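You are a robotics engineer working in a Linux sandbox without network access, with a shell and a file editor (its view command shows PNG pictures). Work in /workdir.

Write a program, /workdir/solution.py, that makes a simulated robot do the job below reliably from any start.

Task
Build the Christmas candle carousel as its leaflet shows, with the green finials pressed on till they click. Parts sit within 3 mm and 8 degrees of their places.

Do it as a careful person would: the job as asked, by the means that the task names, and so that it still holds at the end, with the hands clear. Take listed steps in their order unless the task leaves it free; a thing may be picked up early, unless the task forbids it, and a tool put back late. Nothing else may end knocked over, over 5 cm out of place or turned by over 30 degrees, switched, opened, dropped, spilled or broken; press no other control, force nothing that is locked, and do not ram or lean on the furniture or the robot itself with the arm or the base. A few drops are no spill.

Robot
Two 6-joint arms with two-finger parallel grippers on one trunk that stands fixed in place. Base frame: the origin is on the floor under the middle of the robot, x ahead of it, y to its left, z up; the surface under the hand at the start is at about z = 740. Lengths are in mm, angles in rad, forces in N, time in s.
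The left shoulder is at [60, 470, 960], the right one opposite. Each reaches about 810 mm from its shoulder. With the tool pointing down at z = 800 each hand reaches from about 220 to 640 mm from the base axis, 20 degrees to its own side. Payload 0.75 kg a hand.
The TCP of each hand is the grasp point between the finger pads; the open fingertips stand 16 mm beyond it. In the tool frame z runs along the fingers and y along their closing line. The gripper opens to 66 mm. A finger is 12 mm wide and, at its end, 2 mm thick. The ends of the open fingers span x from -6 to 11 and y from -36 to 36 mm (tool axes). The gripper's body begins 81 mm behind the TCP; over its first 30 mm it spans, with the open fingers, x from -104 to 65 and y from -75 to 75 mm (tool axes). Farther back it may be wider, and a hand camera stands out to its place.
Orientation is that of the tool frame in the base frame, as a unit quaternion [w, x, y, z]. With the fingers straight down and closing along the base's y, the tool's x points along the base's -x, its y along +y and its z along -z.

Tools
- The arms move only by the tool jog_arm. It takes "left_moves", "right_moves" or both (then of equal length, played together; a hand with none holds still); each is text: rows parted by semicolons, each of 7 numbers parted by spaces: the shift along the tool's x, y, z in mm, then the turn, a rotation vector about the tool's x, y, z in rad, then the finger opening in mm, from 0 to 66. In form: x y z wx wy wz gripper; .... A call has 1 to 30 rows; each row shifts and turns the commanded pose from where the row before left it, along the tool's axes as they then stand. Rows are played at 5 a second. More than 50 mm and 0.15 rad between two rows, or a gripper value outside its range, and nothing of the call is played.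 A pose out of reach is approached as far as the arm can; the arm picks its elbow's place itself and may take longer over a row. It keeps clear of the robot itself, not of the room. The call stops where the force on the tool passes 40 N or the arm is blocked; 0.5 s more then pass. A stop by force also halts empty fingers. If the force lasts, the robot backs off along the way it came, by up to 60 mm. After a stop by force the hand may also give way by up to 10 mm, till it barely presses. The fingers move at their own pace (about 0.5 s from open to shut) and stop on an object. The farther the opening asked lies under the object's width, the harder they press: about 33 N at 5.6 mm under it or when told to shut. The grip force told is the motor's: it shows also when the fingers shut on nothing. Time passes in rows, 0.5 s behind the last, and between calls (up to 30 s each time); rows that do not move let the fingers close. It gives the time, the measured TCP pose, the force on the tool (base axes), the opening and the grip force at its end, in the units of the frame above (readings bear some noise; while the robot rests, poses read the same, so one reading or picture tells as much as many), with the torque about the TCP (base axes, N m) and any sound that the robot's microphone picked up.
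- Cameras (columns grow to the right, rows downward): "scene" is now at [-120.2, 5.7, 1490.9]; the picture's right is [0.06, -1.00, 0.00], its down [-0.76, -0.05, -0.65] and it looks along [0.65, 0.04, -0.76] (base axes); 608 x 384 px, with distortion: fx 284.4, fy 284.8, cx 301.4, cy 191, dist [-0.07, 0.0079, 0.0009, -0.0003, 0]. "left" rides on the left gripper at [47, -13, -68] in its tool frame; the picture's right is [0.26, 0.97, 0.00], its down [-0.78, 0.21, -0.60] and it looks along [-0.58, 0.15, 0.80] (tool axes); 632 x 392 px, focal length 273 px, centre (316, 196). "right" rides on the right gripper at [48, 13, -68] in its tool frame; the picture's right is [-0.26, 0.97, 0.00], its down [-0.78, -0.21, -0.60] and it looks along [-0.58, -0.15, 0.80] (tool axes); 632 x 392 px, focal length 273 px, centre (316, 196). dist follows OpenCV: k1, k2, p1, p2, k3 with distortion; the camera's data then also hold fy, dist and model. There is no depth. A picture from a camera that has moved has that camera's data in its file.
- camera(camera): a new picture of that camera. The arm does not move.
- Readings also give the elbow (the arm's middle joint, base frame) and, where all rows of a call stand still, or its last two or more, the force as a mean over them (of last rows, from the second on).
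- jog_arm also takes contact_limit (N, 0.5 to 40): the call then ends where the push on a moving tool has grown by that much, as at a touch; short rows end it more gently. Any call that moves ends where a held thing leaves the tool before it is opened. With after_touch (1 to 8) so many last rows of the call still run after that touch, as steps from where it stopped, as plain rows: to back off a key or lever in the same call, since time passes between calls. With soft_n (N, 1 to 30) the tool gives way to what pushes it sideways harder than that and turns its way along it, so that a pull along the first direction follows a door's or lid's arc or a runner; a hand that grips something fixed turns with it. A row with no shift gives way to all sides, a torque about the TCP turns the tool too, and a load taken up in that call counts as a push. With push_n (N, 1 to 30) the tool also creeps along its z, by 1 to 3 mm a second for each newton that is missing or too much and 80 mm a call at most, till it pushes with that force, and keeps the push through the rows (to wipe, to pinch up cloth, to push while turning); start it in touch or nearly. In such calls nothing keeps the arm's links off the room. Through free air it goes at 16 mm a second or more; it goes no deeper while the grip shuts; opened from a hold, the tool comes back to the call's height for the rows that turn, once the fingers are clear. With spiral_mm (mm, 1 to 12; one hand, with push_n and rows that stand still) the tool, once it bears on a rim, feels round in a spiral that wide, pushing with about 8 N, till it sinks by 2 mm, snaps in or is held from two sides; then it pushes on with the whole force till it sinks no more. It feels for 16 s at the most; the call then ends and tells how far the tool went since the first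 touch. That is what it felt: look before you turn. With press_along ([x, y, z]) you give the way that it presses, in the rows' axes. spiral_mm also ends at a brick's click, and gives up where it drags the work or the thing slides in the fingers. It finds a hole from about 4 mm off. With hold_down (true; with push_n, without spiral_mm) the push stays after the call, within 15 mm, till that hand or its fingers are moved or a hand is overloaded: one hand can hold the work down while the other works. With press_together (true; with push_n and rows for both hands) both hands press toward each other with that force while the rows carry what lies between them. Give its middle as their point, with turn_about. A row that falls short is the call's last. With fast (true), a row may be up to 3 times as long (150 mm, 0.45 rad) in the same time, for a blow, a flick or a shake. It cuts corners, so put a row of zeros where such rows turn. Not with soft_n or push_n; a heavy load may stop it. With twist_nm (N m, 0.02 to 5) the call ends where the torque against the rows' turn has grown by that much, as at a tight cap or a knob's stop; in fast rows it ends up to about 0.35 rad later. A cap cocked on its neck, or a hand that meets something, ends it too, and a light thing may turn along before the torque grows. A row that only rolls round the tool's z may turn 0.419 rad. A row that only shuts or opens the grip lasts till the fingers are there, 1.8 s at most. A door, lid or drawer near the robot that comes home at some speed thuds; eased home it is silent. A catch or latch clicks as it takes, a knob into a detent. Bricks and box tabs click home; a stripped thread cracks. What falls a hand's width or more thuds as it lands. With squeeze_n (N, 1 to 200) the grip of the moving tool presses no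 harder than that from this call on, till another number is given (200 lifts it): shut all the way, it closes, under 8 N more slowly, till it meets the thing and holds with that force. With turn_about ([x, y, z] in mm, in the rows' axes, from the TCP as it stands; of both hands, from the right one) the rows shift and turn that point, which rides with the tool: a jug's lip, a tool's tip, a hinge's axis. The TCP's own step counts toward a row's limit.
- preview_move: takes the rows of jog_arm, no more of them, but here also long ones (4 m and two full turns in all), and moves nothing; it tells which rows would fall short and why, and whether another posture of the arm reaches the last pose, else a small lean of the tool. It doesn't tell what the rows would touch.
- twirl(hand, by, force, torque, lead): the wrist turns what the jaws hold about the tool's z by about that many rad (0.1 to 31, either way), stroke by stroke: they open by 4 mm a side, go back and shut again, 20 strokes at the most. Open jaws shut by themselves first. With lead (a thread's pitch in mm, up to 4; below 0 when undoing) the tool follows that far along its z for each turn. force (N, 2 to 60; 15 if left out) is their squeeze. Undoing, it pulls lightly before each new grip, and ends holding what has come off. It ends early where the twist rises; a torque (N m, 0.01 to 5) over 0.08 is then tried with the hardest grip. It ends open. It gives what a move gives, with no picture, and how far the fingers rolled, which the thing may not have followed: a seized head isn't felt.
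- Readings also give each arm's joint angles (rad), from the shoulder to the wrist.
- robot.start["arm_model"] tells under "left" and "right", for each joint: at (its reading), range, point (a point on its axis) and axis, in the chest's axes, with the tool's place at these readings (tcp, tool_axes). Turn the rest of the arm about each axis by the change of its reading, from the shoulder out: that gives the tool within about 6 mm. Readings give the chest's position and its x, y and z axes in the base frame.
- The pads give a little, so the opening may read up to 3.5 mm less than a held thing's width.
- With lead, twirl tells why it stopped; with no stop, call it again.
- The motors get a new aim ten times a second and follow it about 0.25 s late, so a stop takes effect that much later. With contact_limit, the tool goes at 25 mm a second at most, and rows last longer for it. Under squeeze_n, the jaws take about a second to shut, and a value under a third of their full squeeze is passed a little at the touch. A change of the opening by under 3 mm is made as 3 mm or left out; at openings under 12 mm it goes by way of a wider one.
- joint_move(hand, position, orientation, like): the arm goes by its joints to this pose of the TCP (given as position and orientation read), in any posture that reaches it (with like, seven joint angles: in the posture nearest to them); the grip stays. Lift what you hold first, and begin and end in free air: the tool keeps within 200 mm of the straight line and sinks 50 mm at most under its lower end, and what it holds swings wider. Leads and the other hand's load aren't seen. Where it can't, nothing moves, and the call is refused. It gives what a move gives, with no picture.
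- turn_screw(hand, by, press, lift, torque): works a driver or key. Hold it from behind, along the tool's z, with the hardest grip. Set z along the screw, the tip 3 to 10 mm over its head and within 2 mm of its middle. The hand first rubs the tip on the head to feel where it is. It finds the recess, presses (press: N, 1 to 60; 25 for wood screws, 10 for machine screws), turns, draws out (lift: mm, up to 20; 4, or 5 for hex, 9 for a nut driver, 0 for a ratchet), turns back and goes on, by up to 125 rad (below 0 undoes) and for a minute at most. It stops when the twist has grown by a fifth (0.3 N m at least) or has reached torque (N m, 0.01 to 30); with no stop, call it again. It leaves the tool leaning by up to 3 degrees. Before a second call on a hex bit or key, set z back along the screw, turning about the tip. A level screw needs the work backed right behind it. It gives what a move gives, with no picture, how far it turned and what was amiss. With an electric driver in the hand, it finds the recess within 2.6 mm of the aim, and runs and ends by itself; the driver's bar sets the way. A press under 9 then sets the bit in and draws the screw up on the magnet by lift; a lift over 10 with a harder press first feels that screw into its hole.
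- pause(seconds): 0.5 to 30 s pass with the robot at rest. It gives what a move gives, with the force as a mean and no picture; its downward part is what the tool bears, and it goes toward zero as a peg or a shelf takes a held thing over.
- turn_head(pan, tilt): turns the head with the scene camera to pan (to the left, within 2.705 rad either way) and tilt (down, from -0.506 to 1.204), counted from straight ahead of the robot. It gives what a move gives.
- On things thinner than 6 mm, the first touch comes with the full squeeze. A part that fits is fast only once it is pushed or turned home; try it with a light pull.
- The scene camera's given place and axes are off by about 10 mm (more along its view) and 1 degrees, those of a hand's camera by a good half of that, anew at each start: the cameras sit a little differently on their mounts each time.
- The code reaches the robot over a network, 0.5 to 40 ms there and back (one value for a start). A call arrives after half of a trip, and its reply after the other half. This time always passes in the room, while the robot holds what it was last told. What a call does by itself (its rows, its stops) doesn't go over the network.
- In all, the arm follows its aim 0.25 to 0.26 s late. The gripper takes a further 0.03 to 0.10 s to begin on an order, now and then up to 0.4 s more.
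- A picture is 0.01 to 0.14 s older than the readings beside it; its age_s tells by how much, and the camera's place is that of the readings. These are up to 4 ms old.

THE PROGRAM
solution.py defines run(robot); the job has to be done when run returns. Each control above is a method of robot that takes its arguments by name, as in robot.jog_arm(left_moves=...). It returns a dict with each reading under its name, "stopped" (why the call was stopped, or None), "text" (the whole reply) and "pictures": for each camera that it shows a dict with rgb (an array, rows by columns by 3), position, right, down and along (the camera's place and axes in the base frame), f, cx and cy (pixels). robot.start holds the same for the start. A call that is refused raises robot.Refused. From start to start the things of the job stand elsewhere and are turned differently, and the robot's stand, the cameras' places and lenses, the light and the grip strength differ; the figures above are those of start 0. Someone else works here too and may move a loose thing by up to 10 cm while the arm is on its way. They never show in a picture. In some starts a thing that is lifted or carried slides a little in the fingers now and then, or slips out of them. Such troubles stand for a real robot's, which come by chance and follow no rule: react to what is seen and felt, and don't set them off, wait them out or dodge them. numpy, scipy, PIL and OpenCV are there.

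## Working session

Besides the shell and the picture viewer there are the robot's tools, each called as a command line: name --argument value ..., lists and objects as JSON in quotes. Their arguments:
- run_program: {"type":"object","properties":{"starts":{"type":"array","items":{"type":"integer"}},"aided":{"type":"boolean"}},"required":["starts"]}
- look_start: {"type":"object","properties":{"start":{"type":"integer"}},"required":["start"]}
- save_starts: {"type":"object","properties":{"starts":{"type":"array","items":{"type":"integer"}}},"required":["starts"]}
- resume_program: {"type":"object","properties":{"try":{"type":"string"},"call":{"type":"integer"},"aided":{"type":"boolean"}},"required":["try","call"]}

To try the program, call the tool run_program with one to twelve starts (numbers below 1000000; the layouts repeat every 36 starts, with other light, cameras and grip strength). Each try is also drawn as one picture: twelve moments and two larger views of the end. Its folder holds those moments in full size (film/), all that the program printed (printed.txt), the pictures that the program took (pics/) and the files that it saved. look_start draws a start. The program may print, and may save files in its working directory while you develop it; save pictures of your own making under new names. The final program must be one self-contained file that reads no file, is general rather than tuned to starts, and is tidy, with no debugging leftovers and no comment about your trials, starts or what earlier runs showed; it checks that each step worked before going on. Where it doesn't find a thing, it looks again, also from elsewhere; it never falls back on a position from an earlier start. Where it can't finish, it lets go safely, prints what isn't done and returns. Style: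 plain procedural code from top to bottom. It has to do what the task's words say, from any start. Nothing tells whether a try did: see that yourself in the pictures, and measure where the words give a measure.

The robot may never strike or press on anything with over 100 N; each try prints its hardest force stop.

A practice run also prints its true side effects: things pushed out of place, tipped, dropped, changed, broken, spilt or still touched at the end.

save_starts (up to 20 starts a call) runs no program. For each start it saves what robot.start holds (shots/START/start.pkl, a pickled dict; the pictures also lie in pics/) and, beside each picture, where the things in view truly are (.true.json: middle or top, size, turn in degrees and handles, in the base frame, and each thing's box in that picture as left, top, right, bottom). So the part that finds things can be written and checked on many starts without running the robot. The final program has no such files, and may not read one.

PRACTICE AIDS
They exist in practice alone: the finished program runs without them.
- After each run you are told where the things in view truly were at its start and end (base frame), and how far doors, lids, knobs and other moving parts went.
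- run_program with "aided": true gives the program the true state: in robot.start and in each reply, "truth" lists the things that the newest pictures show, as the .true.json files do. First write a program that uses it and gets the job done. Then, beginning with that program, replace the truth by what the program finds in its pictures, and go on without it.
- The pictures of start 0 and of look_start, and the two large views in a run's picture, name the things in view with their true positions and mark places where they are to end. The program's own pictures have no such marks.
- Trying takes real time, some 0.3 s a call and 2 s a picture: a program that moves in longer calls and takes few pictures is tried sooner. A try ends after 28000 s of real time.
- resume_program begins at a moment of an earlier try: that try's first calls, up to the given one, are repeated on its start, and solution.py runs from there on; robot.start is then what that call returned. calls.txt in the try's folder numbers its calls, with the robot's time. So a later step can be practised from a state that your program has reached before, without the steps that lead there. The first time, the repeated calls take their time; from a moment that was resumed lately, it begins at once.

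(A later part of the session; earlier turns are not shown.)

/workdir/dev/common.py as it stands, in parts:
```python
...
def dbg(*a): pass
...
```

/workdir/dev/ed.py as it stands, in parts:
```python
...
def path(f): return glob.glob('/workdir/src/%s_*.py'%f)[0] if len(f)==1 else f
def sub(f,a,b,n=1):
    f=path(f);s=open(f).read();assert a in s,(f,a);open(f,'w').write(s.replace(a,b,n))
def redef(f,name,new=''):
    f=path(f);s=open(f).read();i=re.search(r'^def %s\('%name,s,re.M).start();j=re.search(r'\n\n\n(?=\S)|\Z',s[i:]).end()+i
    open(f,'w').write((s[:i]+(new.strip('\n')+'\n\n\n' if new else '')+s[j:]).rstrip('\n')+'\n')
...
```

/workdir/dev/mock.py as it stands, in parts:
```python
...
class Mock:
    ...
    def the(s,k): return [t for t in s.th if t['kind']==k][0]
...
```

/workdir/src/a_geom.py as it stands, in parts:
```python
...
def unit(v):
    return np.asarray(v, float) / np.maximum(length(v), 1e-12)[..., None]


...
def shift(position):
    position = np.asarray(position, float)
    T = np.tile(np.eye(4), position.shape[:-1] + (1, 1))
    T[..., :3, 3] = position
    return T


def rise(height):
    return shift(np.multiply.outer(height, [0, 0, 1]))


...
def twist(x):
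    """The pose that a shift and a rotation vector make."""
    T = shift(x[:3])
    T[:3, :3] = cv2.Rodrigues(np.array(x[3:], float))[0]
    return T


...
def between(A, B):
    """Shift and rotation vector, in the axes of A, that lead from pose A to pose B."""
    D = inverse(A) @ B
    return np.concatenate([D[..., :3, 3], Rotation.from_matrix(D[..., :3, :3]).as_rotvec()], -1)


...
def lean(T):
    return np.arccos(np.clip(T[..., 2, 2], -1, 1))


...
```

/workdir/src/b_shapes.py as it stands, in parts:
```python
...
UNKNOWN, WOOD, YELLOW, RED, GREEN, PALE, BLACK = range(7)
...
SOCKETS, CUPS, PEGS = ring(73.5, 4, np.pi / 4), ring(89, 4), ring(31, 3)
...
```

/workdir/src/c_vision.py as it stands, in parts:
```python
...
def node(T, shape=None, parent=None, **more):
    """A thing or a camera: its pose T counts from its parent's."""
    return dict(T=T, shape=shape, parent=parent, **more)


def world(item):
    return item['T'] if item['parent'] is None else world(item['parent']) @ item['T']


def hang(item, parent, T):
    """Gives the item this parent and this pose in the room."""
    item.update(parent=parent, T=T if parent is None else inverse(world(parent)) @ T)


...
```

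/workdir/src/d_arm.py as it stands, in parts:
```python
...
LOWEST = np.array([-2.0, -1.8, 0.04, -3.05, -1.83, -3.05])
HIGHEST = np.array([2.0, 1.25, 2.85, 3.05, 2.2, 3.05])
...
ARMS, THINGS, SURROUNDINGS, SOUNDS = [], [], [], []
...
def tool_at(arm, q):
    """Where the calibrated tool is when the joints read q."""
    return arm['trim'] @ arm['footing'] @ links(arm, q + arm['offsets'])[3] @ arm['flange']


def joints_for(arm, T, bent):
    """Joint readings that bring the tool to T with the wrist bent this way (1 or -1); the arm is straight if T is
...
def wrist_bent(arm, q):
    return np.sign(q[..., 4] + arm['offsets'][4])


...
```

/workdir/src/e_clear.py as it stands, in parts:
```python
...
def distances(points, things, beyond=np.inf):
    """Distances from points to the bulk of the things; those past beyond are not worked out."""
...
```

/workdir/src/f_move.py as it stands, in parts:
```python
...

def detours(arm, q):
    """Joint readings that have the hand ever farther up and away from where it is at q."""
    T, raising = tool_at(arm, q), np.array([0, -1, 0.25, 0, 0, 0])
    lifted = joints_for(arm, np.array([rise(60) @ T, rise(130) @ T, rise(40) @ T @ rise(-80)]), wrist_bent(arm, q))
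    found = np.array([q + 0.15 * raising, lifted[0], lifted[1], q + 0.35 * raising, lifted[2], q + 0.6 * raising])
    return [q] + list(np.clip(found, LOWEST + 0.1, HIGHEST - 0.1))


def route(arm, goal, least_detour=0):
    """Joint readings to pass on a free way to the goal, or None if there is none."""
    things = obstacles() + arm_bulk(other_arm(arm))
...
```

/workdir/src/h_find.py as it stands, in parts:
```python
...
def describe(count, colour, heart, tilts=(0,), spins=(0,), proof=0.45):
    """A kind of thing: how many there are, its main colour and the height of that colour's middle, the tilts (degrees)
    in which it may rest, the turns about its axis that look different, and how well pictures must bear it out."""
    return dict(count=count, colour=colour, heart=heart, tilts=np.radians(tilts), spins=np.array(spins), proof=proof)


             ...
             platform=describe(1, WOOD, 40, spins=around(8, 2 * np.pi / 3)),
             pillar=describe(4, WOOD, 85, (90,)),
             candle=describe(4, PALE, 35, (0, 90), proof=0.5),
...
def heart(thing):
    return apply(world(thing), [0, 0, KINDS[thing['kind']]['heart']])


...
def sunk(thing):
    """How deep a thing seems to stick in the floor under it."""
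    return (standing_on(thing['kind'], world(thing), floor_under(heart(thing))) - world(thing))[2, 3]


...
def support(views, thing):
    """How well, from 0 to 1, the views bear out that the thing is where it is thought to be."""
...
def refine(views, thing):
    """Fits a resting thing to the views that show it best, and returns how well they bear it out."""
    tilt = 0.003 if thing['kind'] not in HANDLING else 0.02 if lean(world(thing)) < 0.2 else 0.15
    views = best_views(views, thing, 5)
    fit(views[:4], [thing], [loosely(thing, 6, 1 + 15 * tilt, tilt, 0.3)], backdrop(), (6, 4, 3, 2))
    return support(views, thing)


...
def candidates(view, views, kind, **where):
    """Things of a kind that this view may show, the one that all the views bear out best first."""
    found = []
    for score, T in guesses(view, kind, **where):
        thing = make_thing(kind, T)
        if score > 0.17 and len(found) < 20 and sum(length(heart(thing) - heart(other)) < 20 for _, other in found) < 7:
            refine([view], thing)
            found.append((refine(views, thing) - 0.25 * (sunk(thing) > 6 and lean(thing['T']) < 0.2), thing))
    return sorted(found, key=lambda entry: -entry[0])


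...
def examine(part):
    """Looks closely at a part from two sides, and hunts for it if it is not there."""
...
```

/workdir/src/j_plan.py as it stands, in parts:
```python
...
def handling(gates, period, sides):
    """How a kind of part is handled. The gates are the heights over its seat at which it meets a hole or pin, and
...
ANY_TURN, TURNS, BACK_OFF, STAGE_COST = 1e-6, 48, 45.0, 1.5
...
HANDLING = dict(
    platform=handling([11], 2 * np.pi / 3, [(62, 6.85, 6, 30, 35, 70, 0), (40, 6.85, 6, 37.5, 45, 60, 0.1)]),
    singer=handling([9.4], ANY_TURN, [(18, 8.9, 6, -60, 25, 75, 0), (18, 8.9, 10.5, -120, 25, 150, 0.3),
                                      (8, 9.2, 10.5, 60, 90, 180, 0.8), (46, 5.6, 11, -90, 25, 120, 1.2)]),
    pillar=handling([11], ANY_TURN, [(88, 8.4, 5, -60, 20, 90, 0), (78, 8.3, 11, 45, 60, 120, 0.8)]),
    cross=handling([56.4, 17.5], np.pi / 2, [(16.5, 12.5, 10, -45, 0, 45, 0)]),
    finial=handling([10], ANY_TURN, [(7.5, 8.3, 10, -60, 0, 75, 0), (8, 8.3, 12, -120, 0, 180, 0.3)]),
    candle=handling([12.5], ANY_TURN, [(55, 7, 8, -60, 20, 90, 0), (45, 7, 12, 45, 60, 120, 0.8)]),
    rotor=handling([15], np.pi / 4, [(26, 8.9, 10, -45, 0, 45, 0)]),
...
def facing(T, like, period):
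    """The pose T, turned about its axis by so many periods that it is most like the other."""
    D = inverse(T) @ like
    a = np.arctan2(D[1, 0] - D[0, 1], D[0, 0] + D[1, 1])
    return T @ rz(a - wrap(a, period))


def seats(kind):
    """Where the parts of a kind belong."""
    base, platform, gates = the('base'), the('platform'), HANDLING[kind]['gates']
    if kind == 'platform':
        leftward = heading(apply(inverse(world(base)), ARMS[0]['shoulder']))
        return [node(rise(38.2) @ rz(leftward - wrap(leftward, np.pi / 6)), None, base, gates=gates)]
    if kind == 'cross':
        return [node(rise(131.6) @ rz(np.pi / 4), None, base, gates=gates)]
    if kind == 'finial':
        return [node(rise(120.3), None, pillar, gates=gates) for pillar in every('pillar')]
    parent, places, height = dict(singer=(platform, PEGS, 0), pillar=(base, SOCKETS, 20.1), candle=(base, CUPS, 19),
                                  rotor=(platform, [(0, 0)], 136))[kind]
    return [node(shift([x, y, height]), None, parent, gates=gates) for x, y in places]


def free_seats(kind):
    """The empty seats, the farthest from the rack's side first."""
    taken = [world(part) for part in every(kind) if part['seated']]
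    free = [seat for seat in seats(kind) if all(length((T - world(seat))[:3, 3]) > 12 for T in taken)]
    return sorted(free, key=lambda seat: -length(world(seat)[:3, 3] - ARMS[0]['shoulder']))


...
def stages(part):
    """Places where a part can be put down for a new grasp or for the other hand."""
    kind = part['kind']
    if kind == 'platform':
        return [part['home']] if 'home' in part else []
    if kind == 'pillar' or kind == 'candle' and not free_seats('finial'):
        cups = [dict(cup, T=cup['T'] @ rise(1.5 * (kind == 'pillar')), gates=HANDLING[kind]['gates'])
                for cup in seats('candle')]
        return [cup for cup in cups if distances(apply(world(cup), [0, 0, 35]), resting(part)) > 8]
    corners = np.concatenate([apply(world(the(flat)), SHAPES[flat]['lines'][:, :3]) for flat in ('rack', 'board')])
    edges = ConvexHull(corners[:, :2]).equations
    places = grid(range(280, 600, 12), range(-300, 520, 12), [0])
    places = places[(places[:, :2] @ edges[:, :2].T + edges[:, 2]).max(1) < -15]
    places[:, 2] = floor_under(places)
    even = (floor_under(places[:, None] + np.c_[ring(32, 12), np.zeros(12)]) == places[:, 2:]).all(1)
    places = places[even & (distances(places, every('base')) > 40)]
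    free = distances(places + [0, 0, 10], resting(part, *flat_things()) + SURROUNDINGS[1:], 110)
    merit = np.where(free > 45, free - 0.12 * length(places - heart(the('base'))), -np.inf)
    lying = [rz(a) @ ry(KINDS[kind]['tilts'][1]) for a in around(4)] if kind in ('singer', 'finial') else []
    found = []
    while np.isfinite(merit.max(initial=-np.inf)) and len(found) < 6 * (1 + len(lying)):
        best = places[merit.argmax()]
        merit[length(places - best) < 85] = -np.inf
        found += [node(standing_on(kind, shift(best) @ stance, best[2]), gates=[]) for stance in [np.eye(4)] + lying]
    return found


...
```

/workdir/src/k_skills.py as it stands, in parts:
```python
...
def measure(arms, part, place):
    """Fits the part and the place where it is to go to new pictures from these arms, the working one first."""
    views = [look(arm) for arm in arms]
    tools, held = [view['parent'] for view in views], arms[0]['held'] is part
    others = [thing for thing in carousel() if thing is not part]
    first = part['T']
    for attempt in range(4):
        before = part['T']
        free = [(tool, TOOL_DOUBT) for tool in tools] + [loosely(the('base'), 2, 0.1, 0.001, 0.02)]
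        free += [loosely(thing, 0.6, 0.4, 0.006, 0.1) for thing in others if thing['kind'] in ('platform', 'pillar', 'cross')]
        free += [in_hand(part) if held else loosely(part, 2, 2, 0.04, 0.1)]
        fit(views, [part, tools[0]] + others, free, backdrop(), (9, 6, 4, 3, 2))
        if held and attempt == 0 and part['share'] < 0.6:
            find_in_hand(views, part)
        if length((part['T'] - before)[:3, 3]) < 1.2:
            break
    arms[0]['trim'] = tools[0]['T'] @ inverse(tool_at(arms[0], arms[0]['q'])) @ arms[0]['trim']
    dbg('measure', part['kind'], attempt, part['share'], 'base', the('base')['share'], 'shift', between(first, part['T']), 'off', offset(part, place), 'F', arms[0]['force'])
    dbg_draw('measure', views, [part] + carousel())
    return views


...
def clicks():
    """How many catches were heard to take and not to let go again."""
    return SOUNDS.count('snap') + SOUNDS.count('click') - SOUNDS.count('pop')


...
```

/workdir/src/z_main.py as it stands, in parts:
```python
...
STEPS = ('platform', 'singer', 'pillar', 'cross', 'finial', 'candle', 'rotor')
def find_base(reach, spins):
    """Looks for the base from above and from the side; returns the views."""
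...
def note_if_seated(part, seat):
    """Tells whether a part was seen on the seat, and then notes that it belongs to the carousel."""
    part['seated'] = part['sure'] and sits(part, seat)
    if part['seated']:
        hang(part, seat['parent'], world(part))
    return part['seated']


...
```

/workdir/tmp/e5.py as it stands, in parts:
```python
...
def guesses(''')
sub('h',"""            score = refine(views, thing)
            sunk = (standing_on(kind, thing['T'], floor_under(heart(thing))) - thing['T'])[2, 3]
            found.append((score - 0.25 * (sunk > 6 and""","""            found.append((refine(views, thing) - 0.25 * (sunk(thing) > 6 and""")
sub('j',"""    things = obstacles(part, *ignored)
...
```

```bash
cd /workdir && cat src/z_main.py build.py dev/hooks.py dev/ed.py lg
```

```text
# ---------------------------------------------------------------- the job

STEPS = ('platform', 'singer', 'pillar', 'cross', 'finial', 'candle', 'rotor')


def find_base(reach, spins):
    """Looks for the base from above and from the side; returns the views."""
    base = the('base')
    views = [view_of(heart(base), (240, 280, 330, 400), slope, ignored=carousel()) for slope in (1.3, 0.7)]
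    if not track(views, base, reach, spins):
        raise Trouble('the base is not to be found')
    return views


def turn_base():
    """Turns the base a little and draws it nearer by a cup, or the hand could not get at the far cup."""
    base = the('base')
    if 'goal' not in base:
        turn = np.clip(wrap(np.radians(24) - heading(base['T'][:3, 0]), np.pi / 2), -0.42, 0.42)
        moves = np.array([(-way * np.cos(a), way * np.sin(a), 0) for way, a in grid((0, 20, 36), np.arange(-0.9, 1, 0.15))])
        passed = base['T'][:3, 3] + [0, 0, 9] + np.multiply.outer((0.3, 0.6, 1), moves)
        gaps = distances(passed, resting(base)).min(0) - 104.6
        base['goal'] = shift(moves[np.argmin(moves[:, 0] - 8 * np.minimum(gaps, 6) - 0.2 * gaps)]) @ base['T'] @ rz(turn)
    cups = [node(shift([x, y, 18.3]), None, base, kind='cup') for x, y in CUPS]
    for _ in range(3):
        off = between(base['goal'], base['T'])
        dbg('base off', off)
        if length(off[:2]) < 9 and abs(off[5]) < 0.07:
            return
        ways = np.array([length(((base['goal'] - base['T']) @ cup['T'])[:3, 3]) for cup in cups])
        drag(*easiest(cups, -3 * ways / ways.max()), base['goal'] @ inverse(base['T']))
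        find_base(45, np.arange(-0.45, 0.2, 0.05))


def note_if_seated(part, seat):
    """Tells whether a part was seen on the seat, and then notes that it belongs to the carousel."""
    part['seated'] = part['sure'] and sits(part, seat)
    if part['seated']:
        hang(part, seat['parent'], world(part))
    return part['seated']


def carry(arm, take, put):
    """Takes a part from one place to another. A hold at which this fails is shunned from then on."""
    part = take['place']
    FAILED_HOLDS.append(take['tool'])
    pick(arm, take)
    FAILED_HOLDS[-1] = put['tool']
    set_down(arm, put)
    if put['place']['gates'] and not part['sure']:
        raise Trouble('the %s does not sit right' % part['kind'])
    FAILED_HOLDS.pop()


def fasten_finials():
    """Presses the finials on their pins, the newest first, till each was heard to click."""
    finials = sorted((finial for finial in every('finial') if finial['seated']), key=lambda finial: finial['presses'])
    for finial in finials[:1] + finials:
        if clicks() < len(finials):
            finial['presses'] += 1
            press_home(finial)
    if clicks() < len(finials):
        raise Trouble('a finial does not click')


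def loose_parts(kind):
    """The parts of a kind that are yet to be set, all of them seen closely."""
    for _ in range(8):
        hunt([kind], heart(the('base')), [])
        doubtful = [part for part in every(kind) if not part['sure']]
        if not doubtful:
            return [part for part in every(kind) if not part['seated']]
        examine(doubtful[0])
    raise Trouble('a %s is not to be seen clearly' % kind)


def hemmed_in_finials():
    """The finials so near the base that the hands could not get at them once the pillars stand."""
    if all(distances(heart(finial), every('base')) > 90 for finial in every('finial')):
        return []
    finials = loose_parts('finial')
    SURROUNDINGS.append(node(the('base')['T'], make_shape(bulk=posts(SOCKETS, 13, 0, 165) + posts([(0, 0)], 60, 0, 165))))
    hemmed_in = [finial for finial in finials if holds(finial, finial, every('pillar'))['least'].min() > 3]
    SURROUNDINGS.pop()
    return [finial for finial in hemmed_in if distances(heart(finial), every('base')) < 90]


def draw_out(parts):
    """Draws one of the parts that lie too near something to be taken into the open; tells whether it did."""
    for part in sorted(parts, key=lambda part: part['drags']):
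        if part['drags'] < 3 and lean(world(part)) > 0.4:
            try:
                chosen = plan_drag(part)
            except Trouble:
                continue
            part['drags'] += 1
            drag(*chosen)
            return True
    return False


def advance(kind):
    """Makes one move that brings a part of this kind nearer to its seat."""
    if kind == 'pillar' and len(free_seats(kind)) == 2:
        finials = hemmed_in_finials()
        aside = plan_aside(finials, seats('pillar'))
        if aside:
            carry(*aside)
        if aside or draw_out(finials):
            return
    parts, seat = loose_parts(kind), free_seats(kind)[0]
    if any(note_if_seated(part, seat) for part in parts):
        return
    chosen = plan(parts, seat)
    if chosen is None and draw_out(parts):
        return
    chosen = chosen or next(filter(None, map(plan_clearing, parts)), None)
    if chosen is None:
        for part in parts:
            part['sure'] = False
        raise Trouble('there is no way to set a %s' % kind)
    carry(*chosen)
    note_if_seated(chosen[1]['place'], seat)


def inspect():
    """Looks whether the parts that were set still sit; tells whether all do."""
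    views, intact = find_base(12, (0,)), True
    for part in [part for part in THINGS if part['seated']]:
        dbg('inspect', part['kind'], support(views, part))
        if support(views, part) < 0.3:
            examine(part)
            part['seated'] = among(part, THINGS) and any(sits(part, seat) for seat in seats(part['kind']))
            intact &= part['seated']
    return intact


def free_hands():
    """Puts down what a hand still holds, notes what it has lost, and draws both hands back."""
    for arm in ARMS:
        part = arm['held']
        if part is not None and arm['width'] < 4:
            fallen = tool_at(arm, arm['q']) @ part['T']
            hang(part, None, standing_on(part['kind'], fallen, floor_under(fallen[:3, 3])))
            arm['held'] = None
        elif part is not None:
            glide(arm, rise(headroom(part['home'])) @ tool_at(arm, arm['q']), 4.0)
            park(other_arm(arm))
            set_down(arm, plan_held(arm, stages(part)))
    for arm in ARMS:
        get_clear(arm)
        park(arm)


def undone():
    return [kind for kind in STEPS if sum(part['seated'] for part in every(kind)) < KINDS[kind]['count']]


def build(robot):
    """Works through the leaflet's steps; after any trouble it frees the hands and looks the work over."""
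    troubles, upset = 0, False
    for number in range(70):
        dbg_save('s%d' % number)
        try:
            if upset or not undone():
                free_hands()
                upset = False
                if inspect() and not undone():
                    return
            elif undone()[0] == 'platform':
                turn_base()
            if undone():
                advance(undone()[0])
            fasten_finials()
        except (Trouble, robot.Refused) as trouble:
            dbg('TROUBLE', trouble)
            troubles, upset = troubles + 1, True
            if troubles > 4:
                raise


def run(robot):
    survey(robot)
    dbg_save('found')
    build(robot)
    for arm in ARMS:
        park(arm)
import glob,sys,re,ast
def source(dev,extra=None):
    s='\n\n'.join(open(f).read() for f in sorted(glob.glob('/workdir/src/*.py')))
    if dev: return s+'\n\n'+open('/workdir/dev/hooks.py').read()+('\n'+open(extra).read() if extra else '')+'\nrun=dbg_wrap(run)\n'
    drop=set()
    for n in ast.walk(ast.parse(s)):
        if isinstance(n,ast.Expr) and isinstance(n.value,ast.Call) and getattr(n.value.func,'id','').startswith('dbg'):
            drop|=set(range(n.lineno,n.end_lineno+1))
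    return ''.join(l for i,l in enumerate(s.splitlines(True),1) if i not in drop).replace(' as refusal:',':')
if __name__=='__main__':
    dev=sys.argv[1]=='dev'
    s=source(dev,sys.argv[2] if len(sys.argv)>2 else None);compile(s,'s','exec')
    open('/workdir/solution.py','w').write(s);print(len(s.splitlines()),'lines')
import pickle,traceback,time,os
np.set_printoptions(precision=2,suppress=True,linewidth=220)
DBG=dict(log=[],views=[],draws=[],calls=0,t=0,states=[],moves=[])
def dbg(*a):
    if not a or a[0] is None or a[0] is False or a[0] is np.False_: return
    if len(a)==1 and isinstance(a[0],tuple): a=a[0]
    DBG['log'].append('[c%d v%d] '%(DBG['calls'],len(DBG['views'])-1)+' '.join('%.2f'%x if isinstance(x,(float,np.floating)) else str(x) for x in a))
def dbg_view(view,rgb,arm):
    view['id']=len(DBG['views'])
    DBG['views'].append(dict(jpg=cv2.imencode('.jpg',np.clip(rgb+.5,0,255).astype(np.uint8),[cv2.IMWRITE_JPEG_QUALITY,98,cv2.IMWRITE_JPEG_SAMPLING_FACTOR,cv2.IMWRITE_JPEG_SAMPLING_FACTOR_444])[1],f=view['f'],centre=view['centre'],T=world(view),arm=arm and arm['name'],q=arm and arm['q'],width=arm and arm['width'],mount=arm and arm['mount'],command=arm and arm['command'],call=DBG['calls']))
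def dbg_draw(tag,views,things):
    DBG['draws'].append(dict(tag=tag,views=[(v['id'],world(v)) for v in views],things=[(t.get('kind'),world(t)) for t in things],scene=[(t['kind'],world(t)) for t in THINGS if not any(t is o for o in things)]))
def dbg_state():
    return pickle.dumps(([{k:v for k,v in a.items() if k!='robot'} for a in ARMS],THINGS,SURROUNDINGS))
def dbg_save(tag):
    DBG['states'].append((tag,DBG['calls'],dbg_state()));dbg('SAVE',tag)
class DbgRobot:
    def __init__(s,r): s.r=r;s.start=r.start;s.Refused=r.Refused
    def __getattr__(s,n):
        def f(**k):
            DBG['calls']+=1
            DBG['moves'].append(('refused',k,{}))
            r=getattr(s.r,n)(**k);DBG['moves'].pop()
            if 'time' in r: DBG['t']=r['time']
            DBG['moves'].append((n,k,{a:b for a,b in r.items() if a!='pictures'}))
            return r
        return f
def dbg_wrap(run):
    def f(robot):
        t0=time.time()
        try: run(DbgRobot(robot))
        except Exception: dbg(traceback.format_exc());print(traceback.format_exc().splitlines()[-1])
        dbg('END calls',DBG['calls'],'robot s',DBG['t'],'real',time.time()-t0,'cpu',time.process_time());print(DBG['log'][-1])
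        dbg_save('end')
        open('log.txt','w').write('\n'.join(DBG['log'])+'\n');pickle.dump(DBG,open('log.pkl','wb'))
    return f
import re,glob
def path(f): return glob.glob('/workdir/src/%s_*.py'%f)[0] if len(f)==1 else f
def sub(f,a,b,n=1):
    f=path(f);s=open(f).read();assert a in s,(f,a);open(f,'w').write(s.replace(a,b,n))
def redef(f,name,new=''):
    f=path(f);s=open(f).read();i=re.search(r'^def %s\('%name,s,re.M).start();j=re.search(r'\n\n\n(?=\S)|\Z',s[i:]).end()+i
    open(f,'w').write((s[:i]+(new.strip('\n')+'\n\n\n' if new else '')+s[j:]).rstrip('\n')+'\n')
def add(f,new):
    f=path(f);s=open(f).read();open(f,'w').write(s.rstrip('\n')+'\n\n\n'+new.strip('\n')+'\n')
#!/bin/bash
# lg RUN [from-pattern]
f=$(ls -d /workdir/runs/$(printf %03d ${1%_*})_*start${1#*_})/log.txt
sed -n "/${2:-.}/,\$p" $f | grep -v "^  \|^Trace\|^$\|${X:-settle}" | sed 's/np.float64//g;s/  */ /g;s/\[ /[/g;s/ \]/]/g' | cut -c1-${W:-190}
```

```bash
cd /workdir && cat > tmp/e1.py <<'EOF'
import sys; sys.path.insert(0,'dev')
from ed import *
sub('j',"candle=handling([12.5]","candle=handling([11.3]")
sub('j',"candle=(base, CUPS, 19)","candle=(base, CUPS, 21.5)")
sub('j',"rise(1.5 * (kind == 'pillar'))","rise(-1.0 * (kind == 'pillar'))")
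sub('j',"""    base, platform, gates = the('base'), the('platform'), HANDLING[kind]['gates']""","""    base, gates = the('base'), HANDLING[kind]['gates']""")
sub('j',"""    parent, places, height = dict(singer=(platform, PEGS, 0), pillar=(base, SOCKETS, 20.1), candle=(base, CUPS, 21.5),
                                  rotor=(platform, [(0, 0)], 136))[kind]
    return [node(shift([x, y, height]), None, parent, gates=gates) for x, y in places]""",
"""    bearer, places, height = dict(singer=('platform', PEGS, 0), pillar=('base', SOCKETS, 20.1),
                                  candle=('base', CUPS, 21.5), rotor=('platform', [(0, 0)], 136))[kind]
    return [node(shift([x, y, height]), None, the(bearer), gates=gates) for x, y in places]""")
sub('h',"pillar=describe(4, WOOD, 85, (90,)),","pillar=describe(4, WOOD, 85, (90,), proof=0.55),")
sub('h',"""            found.append((refine(views, thing) - 0.25 * (sunk(thing) > 6 and lean(thing['T']) < 0.2), thing))""",
"""            score = refine(views, thing)
            odd = sunk(thing) > 6 and lean(thing['T']) < 0.2 or distances(heart(thing), SURROUNDINGS[1:]) == 0
            found.append((score - 0.25 * odd, thing))""")
sub('k',"""    first = part['T']
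    for attempt""","""    for thing in others:
        if thing['seated']:
            home = facing(world(thing['seat']), world(thing), ANY_TURN)
            thing['T'] = thing['T'] @ twist(0.5 * between(world(thing), home))
    first = part['T']
    for attempt""")
sub('z',"""        hang(part, seat['parent'], world(part))
    return""","""        hang(part, seat['parent'], world(part))
        part['seat'] = seat
    return""")
redef('f','detours','''
def detours(arm, q):
    """Joint readings that have the hand ever farther up and away from where it is at q."""
    T, raising = tool_at(arm, q), np.array([0, -1, 0.25, 0, 0, 0])
    homeward = shift(70 * unit((arm['shoulder'] - T[:3, 3]) * [1, 1, 0]))
    moved = joints_for(arm, np.array([rise(60) @ T, rise(130) @ T, rise(40) @ T @ rise(-80), T @ rise(-90),
                                      homeward @ rise(30) @ T]), wrist_bent(arm, q))
    found = np.array([q + 0.15 * raising, *moved[:2], q + 0.35 * raising, *moved[2:], q + 0.6 * raising])
    return [q] + list(np.clip(found, LOWEST + 0.1, HIGHEST - 0.1))
''')
redef('z','inspect','''
def inspect():
    """Looks whether the parts that were set, and are not held fast by now, still sit; tells whether all do."""
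    views, seated = find_base(12, (0,)), [part for part in THINGS if part['seated']]
    latest = max((part['kind'] for part in seated), key=STEPS.index, default=None)
    fast = latest == 'finial' and clicks() >= len(seats('finial')) - len(free_seats('finial'))
    for part in seated:
        dbg('inspect', part['kind'], support(views, part))
        if part['kind'] in (latest, 'candle') and not fast and support(views, part) < 0.3:
            part['sure'] = False
            examine(part)
            note_if_seated(part, part['seat'])
    return all(part['seated'] for part in seated)
''')
sub('z',"troubles > 4","troubles > 6")
EOF
python3 tmp/e1.py && export OMP_NUM_THREADS=1 && python3 build.py dev && cat dev/mock.py && time python3 dev/mock.py 21_16 fast | tail -5
```

```text
2039 lines
# mock.py RUN [fast] : plays solution on a kinematic stand-in built from that run's found state
import sys,os,pickle,copy,glob
sys.path.insert(0,'/workdir');import build
import common as C
from common import np,cv2,Rotation
class Mock:
    class Refused(Exception): pass
    def __init__(s,things,sur):
        s.th=things;s.sur=sur[:1];s.t=0;s.n=0;s.hook=lambda s:None
        s.arms=[C.make_arm(None,'left',1),C.make_arm(None,'right',-1)]
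        for a in s.arms: a.update(q=C.PARKED.copy(),width=66.,command=C.PARKED.copy())
        s.start=s.reply()
    def reply(s,text=''):
        s.n+=1;s.hook(s);r=dict(stopped=None,text=text,time=s.t)
        for a in s.arms:
            n,m=a['name'],-a['side'];T=C.links(a,a['q'])[3]
            if a['held']: C.hang(a['held'],None,T@a['rel'])
            r.update({n+'_joint angles':np.insert(a['q']*[m,1,1,m,1,m],2,0).tolist(),n+'_position':T[:3,3].tolist(),n+'_gripper_width':a['width'],n+'_contact_force':[0,0,0]})
        return r
    def go(s,a,c):
        a['command']=c;sag,fr=C.play_of(a,c);sag,fr=C.play_of(a,c-sag);a['q']=np.clip(a['q'],c-sag-fr,c-sag+fr)
    def pause(s,seconds): return s.reply()
    def turn_head(s,pan,tilt): return s.reply()
    def joint_move(s,hand,position,orientation,like):
        a=s.arms[hand=='right'];m=-a['side'];s.go(a,np.delete(like,2)*[m,1,1,m,1,m]);s.t+=2;return s.reply()
    def jog_arm(s,left_moves=None,right_moves=None,push_n=None,**k):
        a=s.arms[left_moves is None];T=C.links(a,a['command'])[3];rows=[np.array(x.split(),float) for x in (left_moves or right_moves).split(';')]
        assert len(rows)<=30
        for x in rows:
            assert C.length(x[:3])<=50 and C.length(x[3:6])<=.15 and 0<=x[6]<=66,x
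            T=T@C.twist(x[:6]);s.t+=.2
            if x[:6].any(): s.go(a,C.joints_for(a,T,np.sign(a['q'][4])))
        s.reply();T=C.links(a,a['q'])[3];s.t+=.5
        if x[6]>a['width']+1:
            p=a['held'];a.update(held=None,width=x[6])
            if p and p['kind']!='base' and C.length((C.world(p)-s.the('base')['T'])[:2,3])<100: C.hang(p,s.the('base'),C.rise(1)@C.world(p))
        elif x[6]<1 and not a['held']:
            pad=C.apply(T,[2.5,0,11]);p=min([t for t in s.th if t['kind'] not in('rack','board','leaflet')],key=lambda t:C.distances(pad,[t]));a['width']=0.
            if C.distances(pad,[p])<1:
                ys=np.arange(-33,33,.5);a.update(held=p,rel=C.inverse(T)@C.world(p),width=.5*(C.distances(pad+ys[:,None]*T[:3,1],[p])<.01).sum()-1)
        elif not a['held']: a['width']=x[6]
        r=s.reply()
        if x[6]==4 and C.distances(C.apply(T,[2.5,0,6]),[t for t in s.th if t['kind']=='finial'])<5: r['heard']='snap'
        return r
    def the(s,k): return [t for t in s.th if t['kind']==k][0]
    def camera(s,camera):
        th=s.sur+s.th
        if camera=='scene': T=C.shift([-120,0,1490])@C.ry(.85+np.pi/2)@C.rz(-np.pi/2)
        else: a=s.arms[camera=='right'];tool=C.links(a,a['q'])[3];T=tool@a['mount'];th=th+[C.node(tool,C.finger_shape(a['width']))]
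        v=C.node(T,f=273.,centre=np.array([315.5,195.5]));rays=C.sight(v,C.grid(range(392),range(632))[:,::-1])
        d,c,o=C.cast_all(v,th,rays);P=(rays*np.minimum(d,3e3)[:,None]).reshape(392,632,3)
        n=C.unit(np.cross(np.gradient(P,axis=0),np.gradient(P,axis=1)))@T[:3,:3].T
        col=np.array([(120,110,105),(190,140,85),(200,160,50),(160,25,30),(35,90,35),(240,235,225),(20,20,20)],float)[c];col[o==0]=170
        rgb=col.reshape(392,632,3)*(.55+.45*np.clip(n@[-.3,.2,.93],0,1))[...,None]
        return dict(pictures={camera:dict(rgb=cv2.GaussianBlur(rgb,(0,0),.6).astype(np.uint8),f=273.,cx=316.,cy=196.,position=T[:3,3],right=T[:3,0],down=T[:3,1],along=T[:3,2])})
if __name__=='__main__':
    C.load(sys.argv[1]);C.restore('found');world=copy.deepcopy((C.THINGS,C.SURROUNDINGS))
    out='/workdir/runs/000_start'+sys.argv[1].split('_')[-1];os.makedirs(out,exist_ok=True);os.chdir(out)
    G={};exec(compile(build.source(True),'solution.py','exec'),G);open('solution.py','w').write(build.source(True))
    robot=Mock(*world)
    if len(sys.argv)>3: exec(open('/workdir/'+sys.argv[3]).read())
    if len(sys.argv)>2 and sys.argv[2]=='fast':
        def survey(r):
            G['ARMS'][:]=[G['make_arm'](r,'left',1),G['make_arm'](r,'right',-1)];G['hear'](r.pause(seconds=.5));G['THINGS'][:]=C.THINGS;G['SURROUNDINGS'][:]=C.SURROUNDINGS
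        G['survey']=survey
    G['run'](robot)
[c732 v225] END calls 732 robot s 788.40 real 132.50 cpu 132.96
real	2m12.992s
user	2m5.622s
sys	0m7.448s
```

```bash
cd /workdir && ./lg 0_16 | grep "TROUBLE\|RESULT\|route\|Error" | cut -c1-120; python3 build.py dev
```

```text
[c56 v15] RESULT platform True 0.92 [0.03 0.1 0.01 -0. 0. -0.]
[c108 v31] RESULT singer True 0.90 [-0.1 -0.11 0.04 -0. 0. -0.]
[c138 v41] RESULT singer True 0.89 [-0.09 0.06 0.14 0. -0. 0.]
[c167 v51] RESULT singer True 0.88 [-0.01 0.03 -0.07 -0. 0. -0.]
[c198 v61] RESULT pillar True 0.92 [-0.2 0.27 0.13 0. -0. 0.]
[c227 v71] RESULT pillar True 0.90 [0.03 0.21 0.07 -0. -0. -0.]
[c282 v89] RESULT pillar True 0.89 [0.36 -0.06 0.02 -0. -0. 0.]
[c313 v99] RESULT pillar True 0.86 [0.78 -0.06 -0.09 -0. -0.01 0.]
[c354 v115] RESULT cross True 0.89 [-0.05 -0.07 -0.01 -0. -0. 0.]
[c382 v125] RESULT finial True 0.90 [-0.18 -0.01 0.17 0. -0. -0.]
[c418 v135] RESULT finial True 0.91 [-0.02 -0.31 0.05 0.01 -0.01 0.]
[c455 v145] RESULT finial True 0.85 [0.05 0.24 -0.08 0. -0.01 0.]
[c512 v159] RESULT finial True 0.90 [-0.05 0.06 -0.17 0. -0. -0.]
[c565 v173] RESULT candle True 0.80 [-0.16 -0.08 0.76 -0. -0.01 -0.]
[c581 v175] route room left 0.30 [9.8 0.5]
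[c581 v175] route room left 0.30 [9.8 0.5]
[c581 v175] route room left 0.30 [9.8 0.5]
[c581 v175] route room left 0.30 [9.8 0.5]
[c590 v179] RESULT candle True 0.86 [0.13 -0.02 -0.04 -0. -0. 0.]
[c619 v189] RESULT candle True 0.87 [0.02 0.03 -0.45 -0. 0.01 0.]
[c649 v199] RESULT candle True 0.80 [-0.06 -0.14 0.79 0. -0.01 0.]
[c678 v209] RESULT candle True 0.85 [-0.08 0.06 0.53 0. -0. 0.]
[c678 v209] route room left 0.71 [7.54 9.8]
[c713 v221] RESULT rotor True 0.85 [0.07 -0.01 0.07 0. 0. 0.]
2039 lines
```

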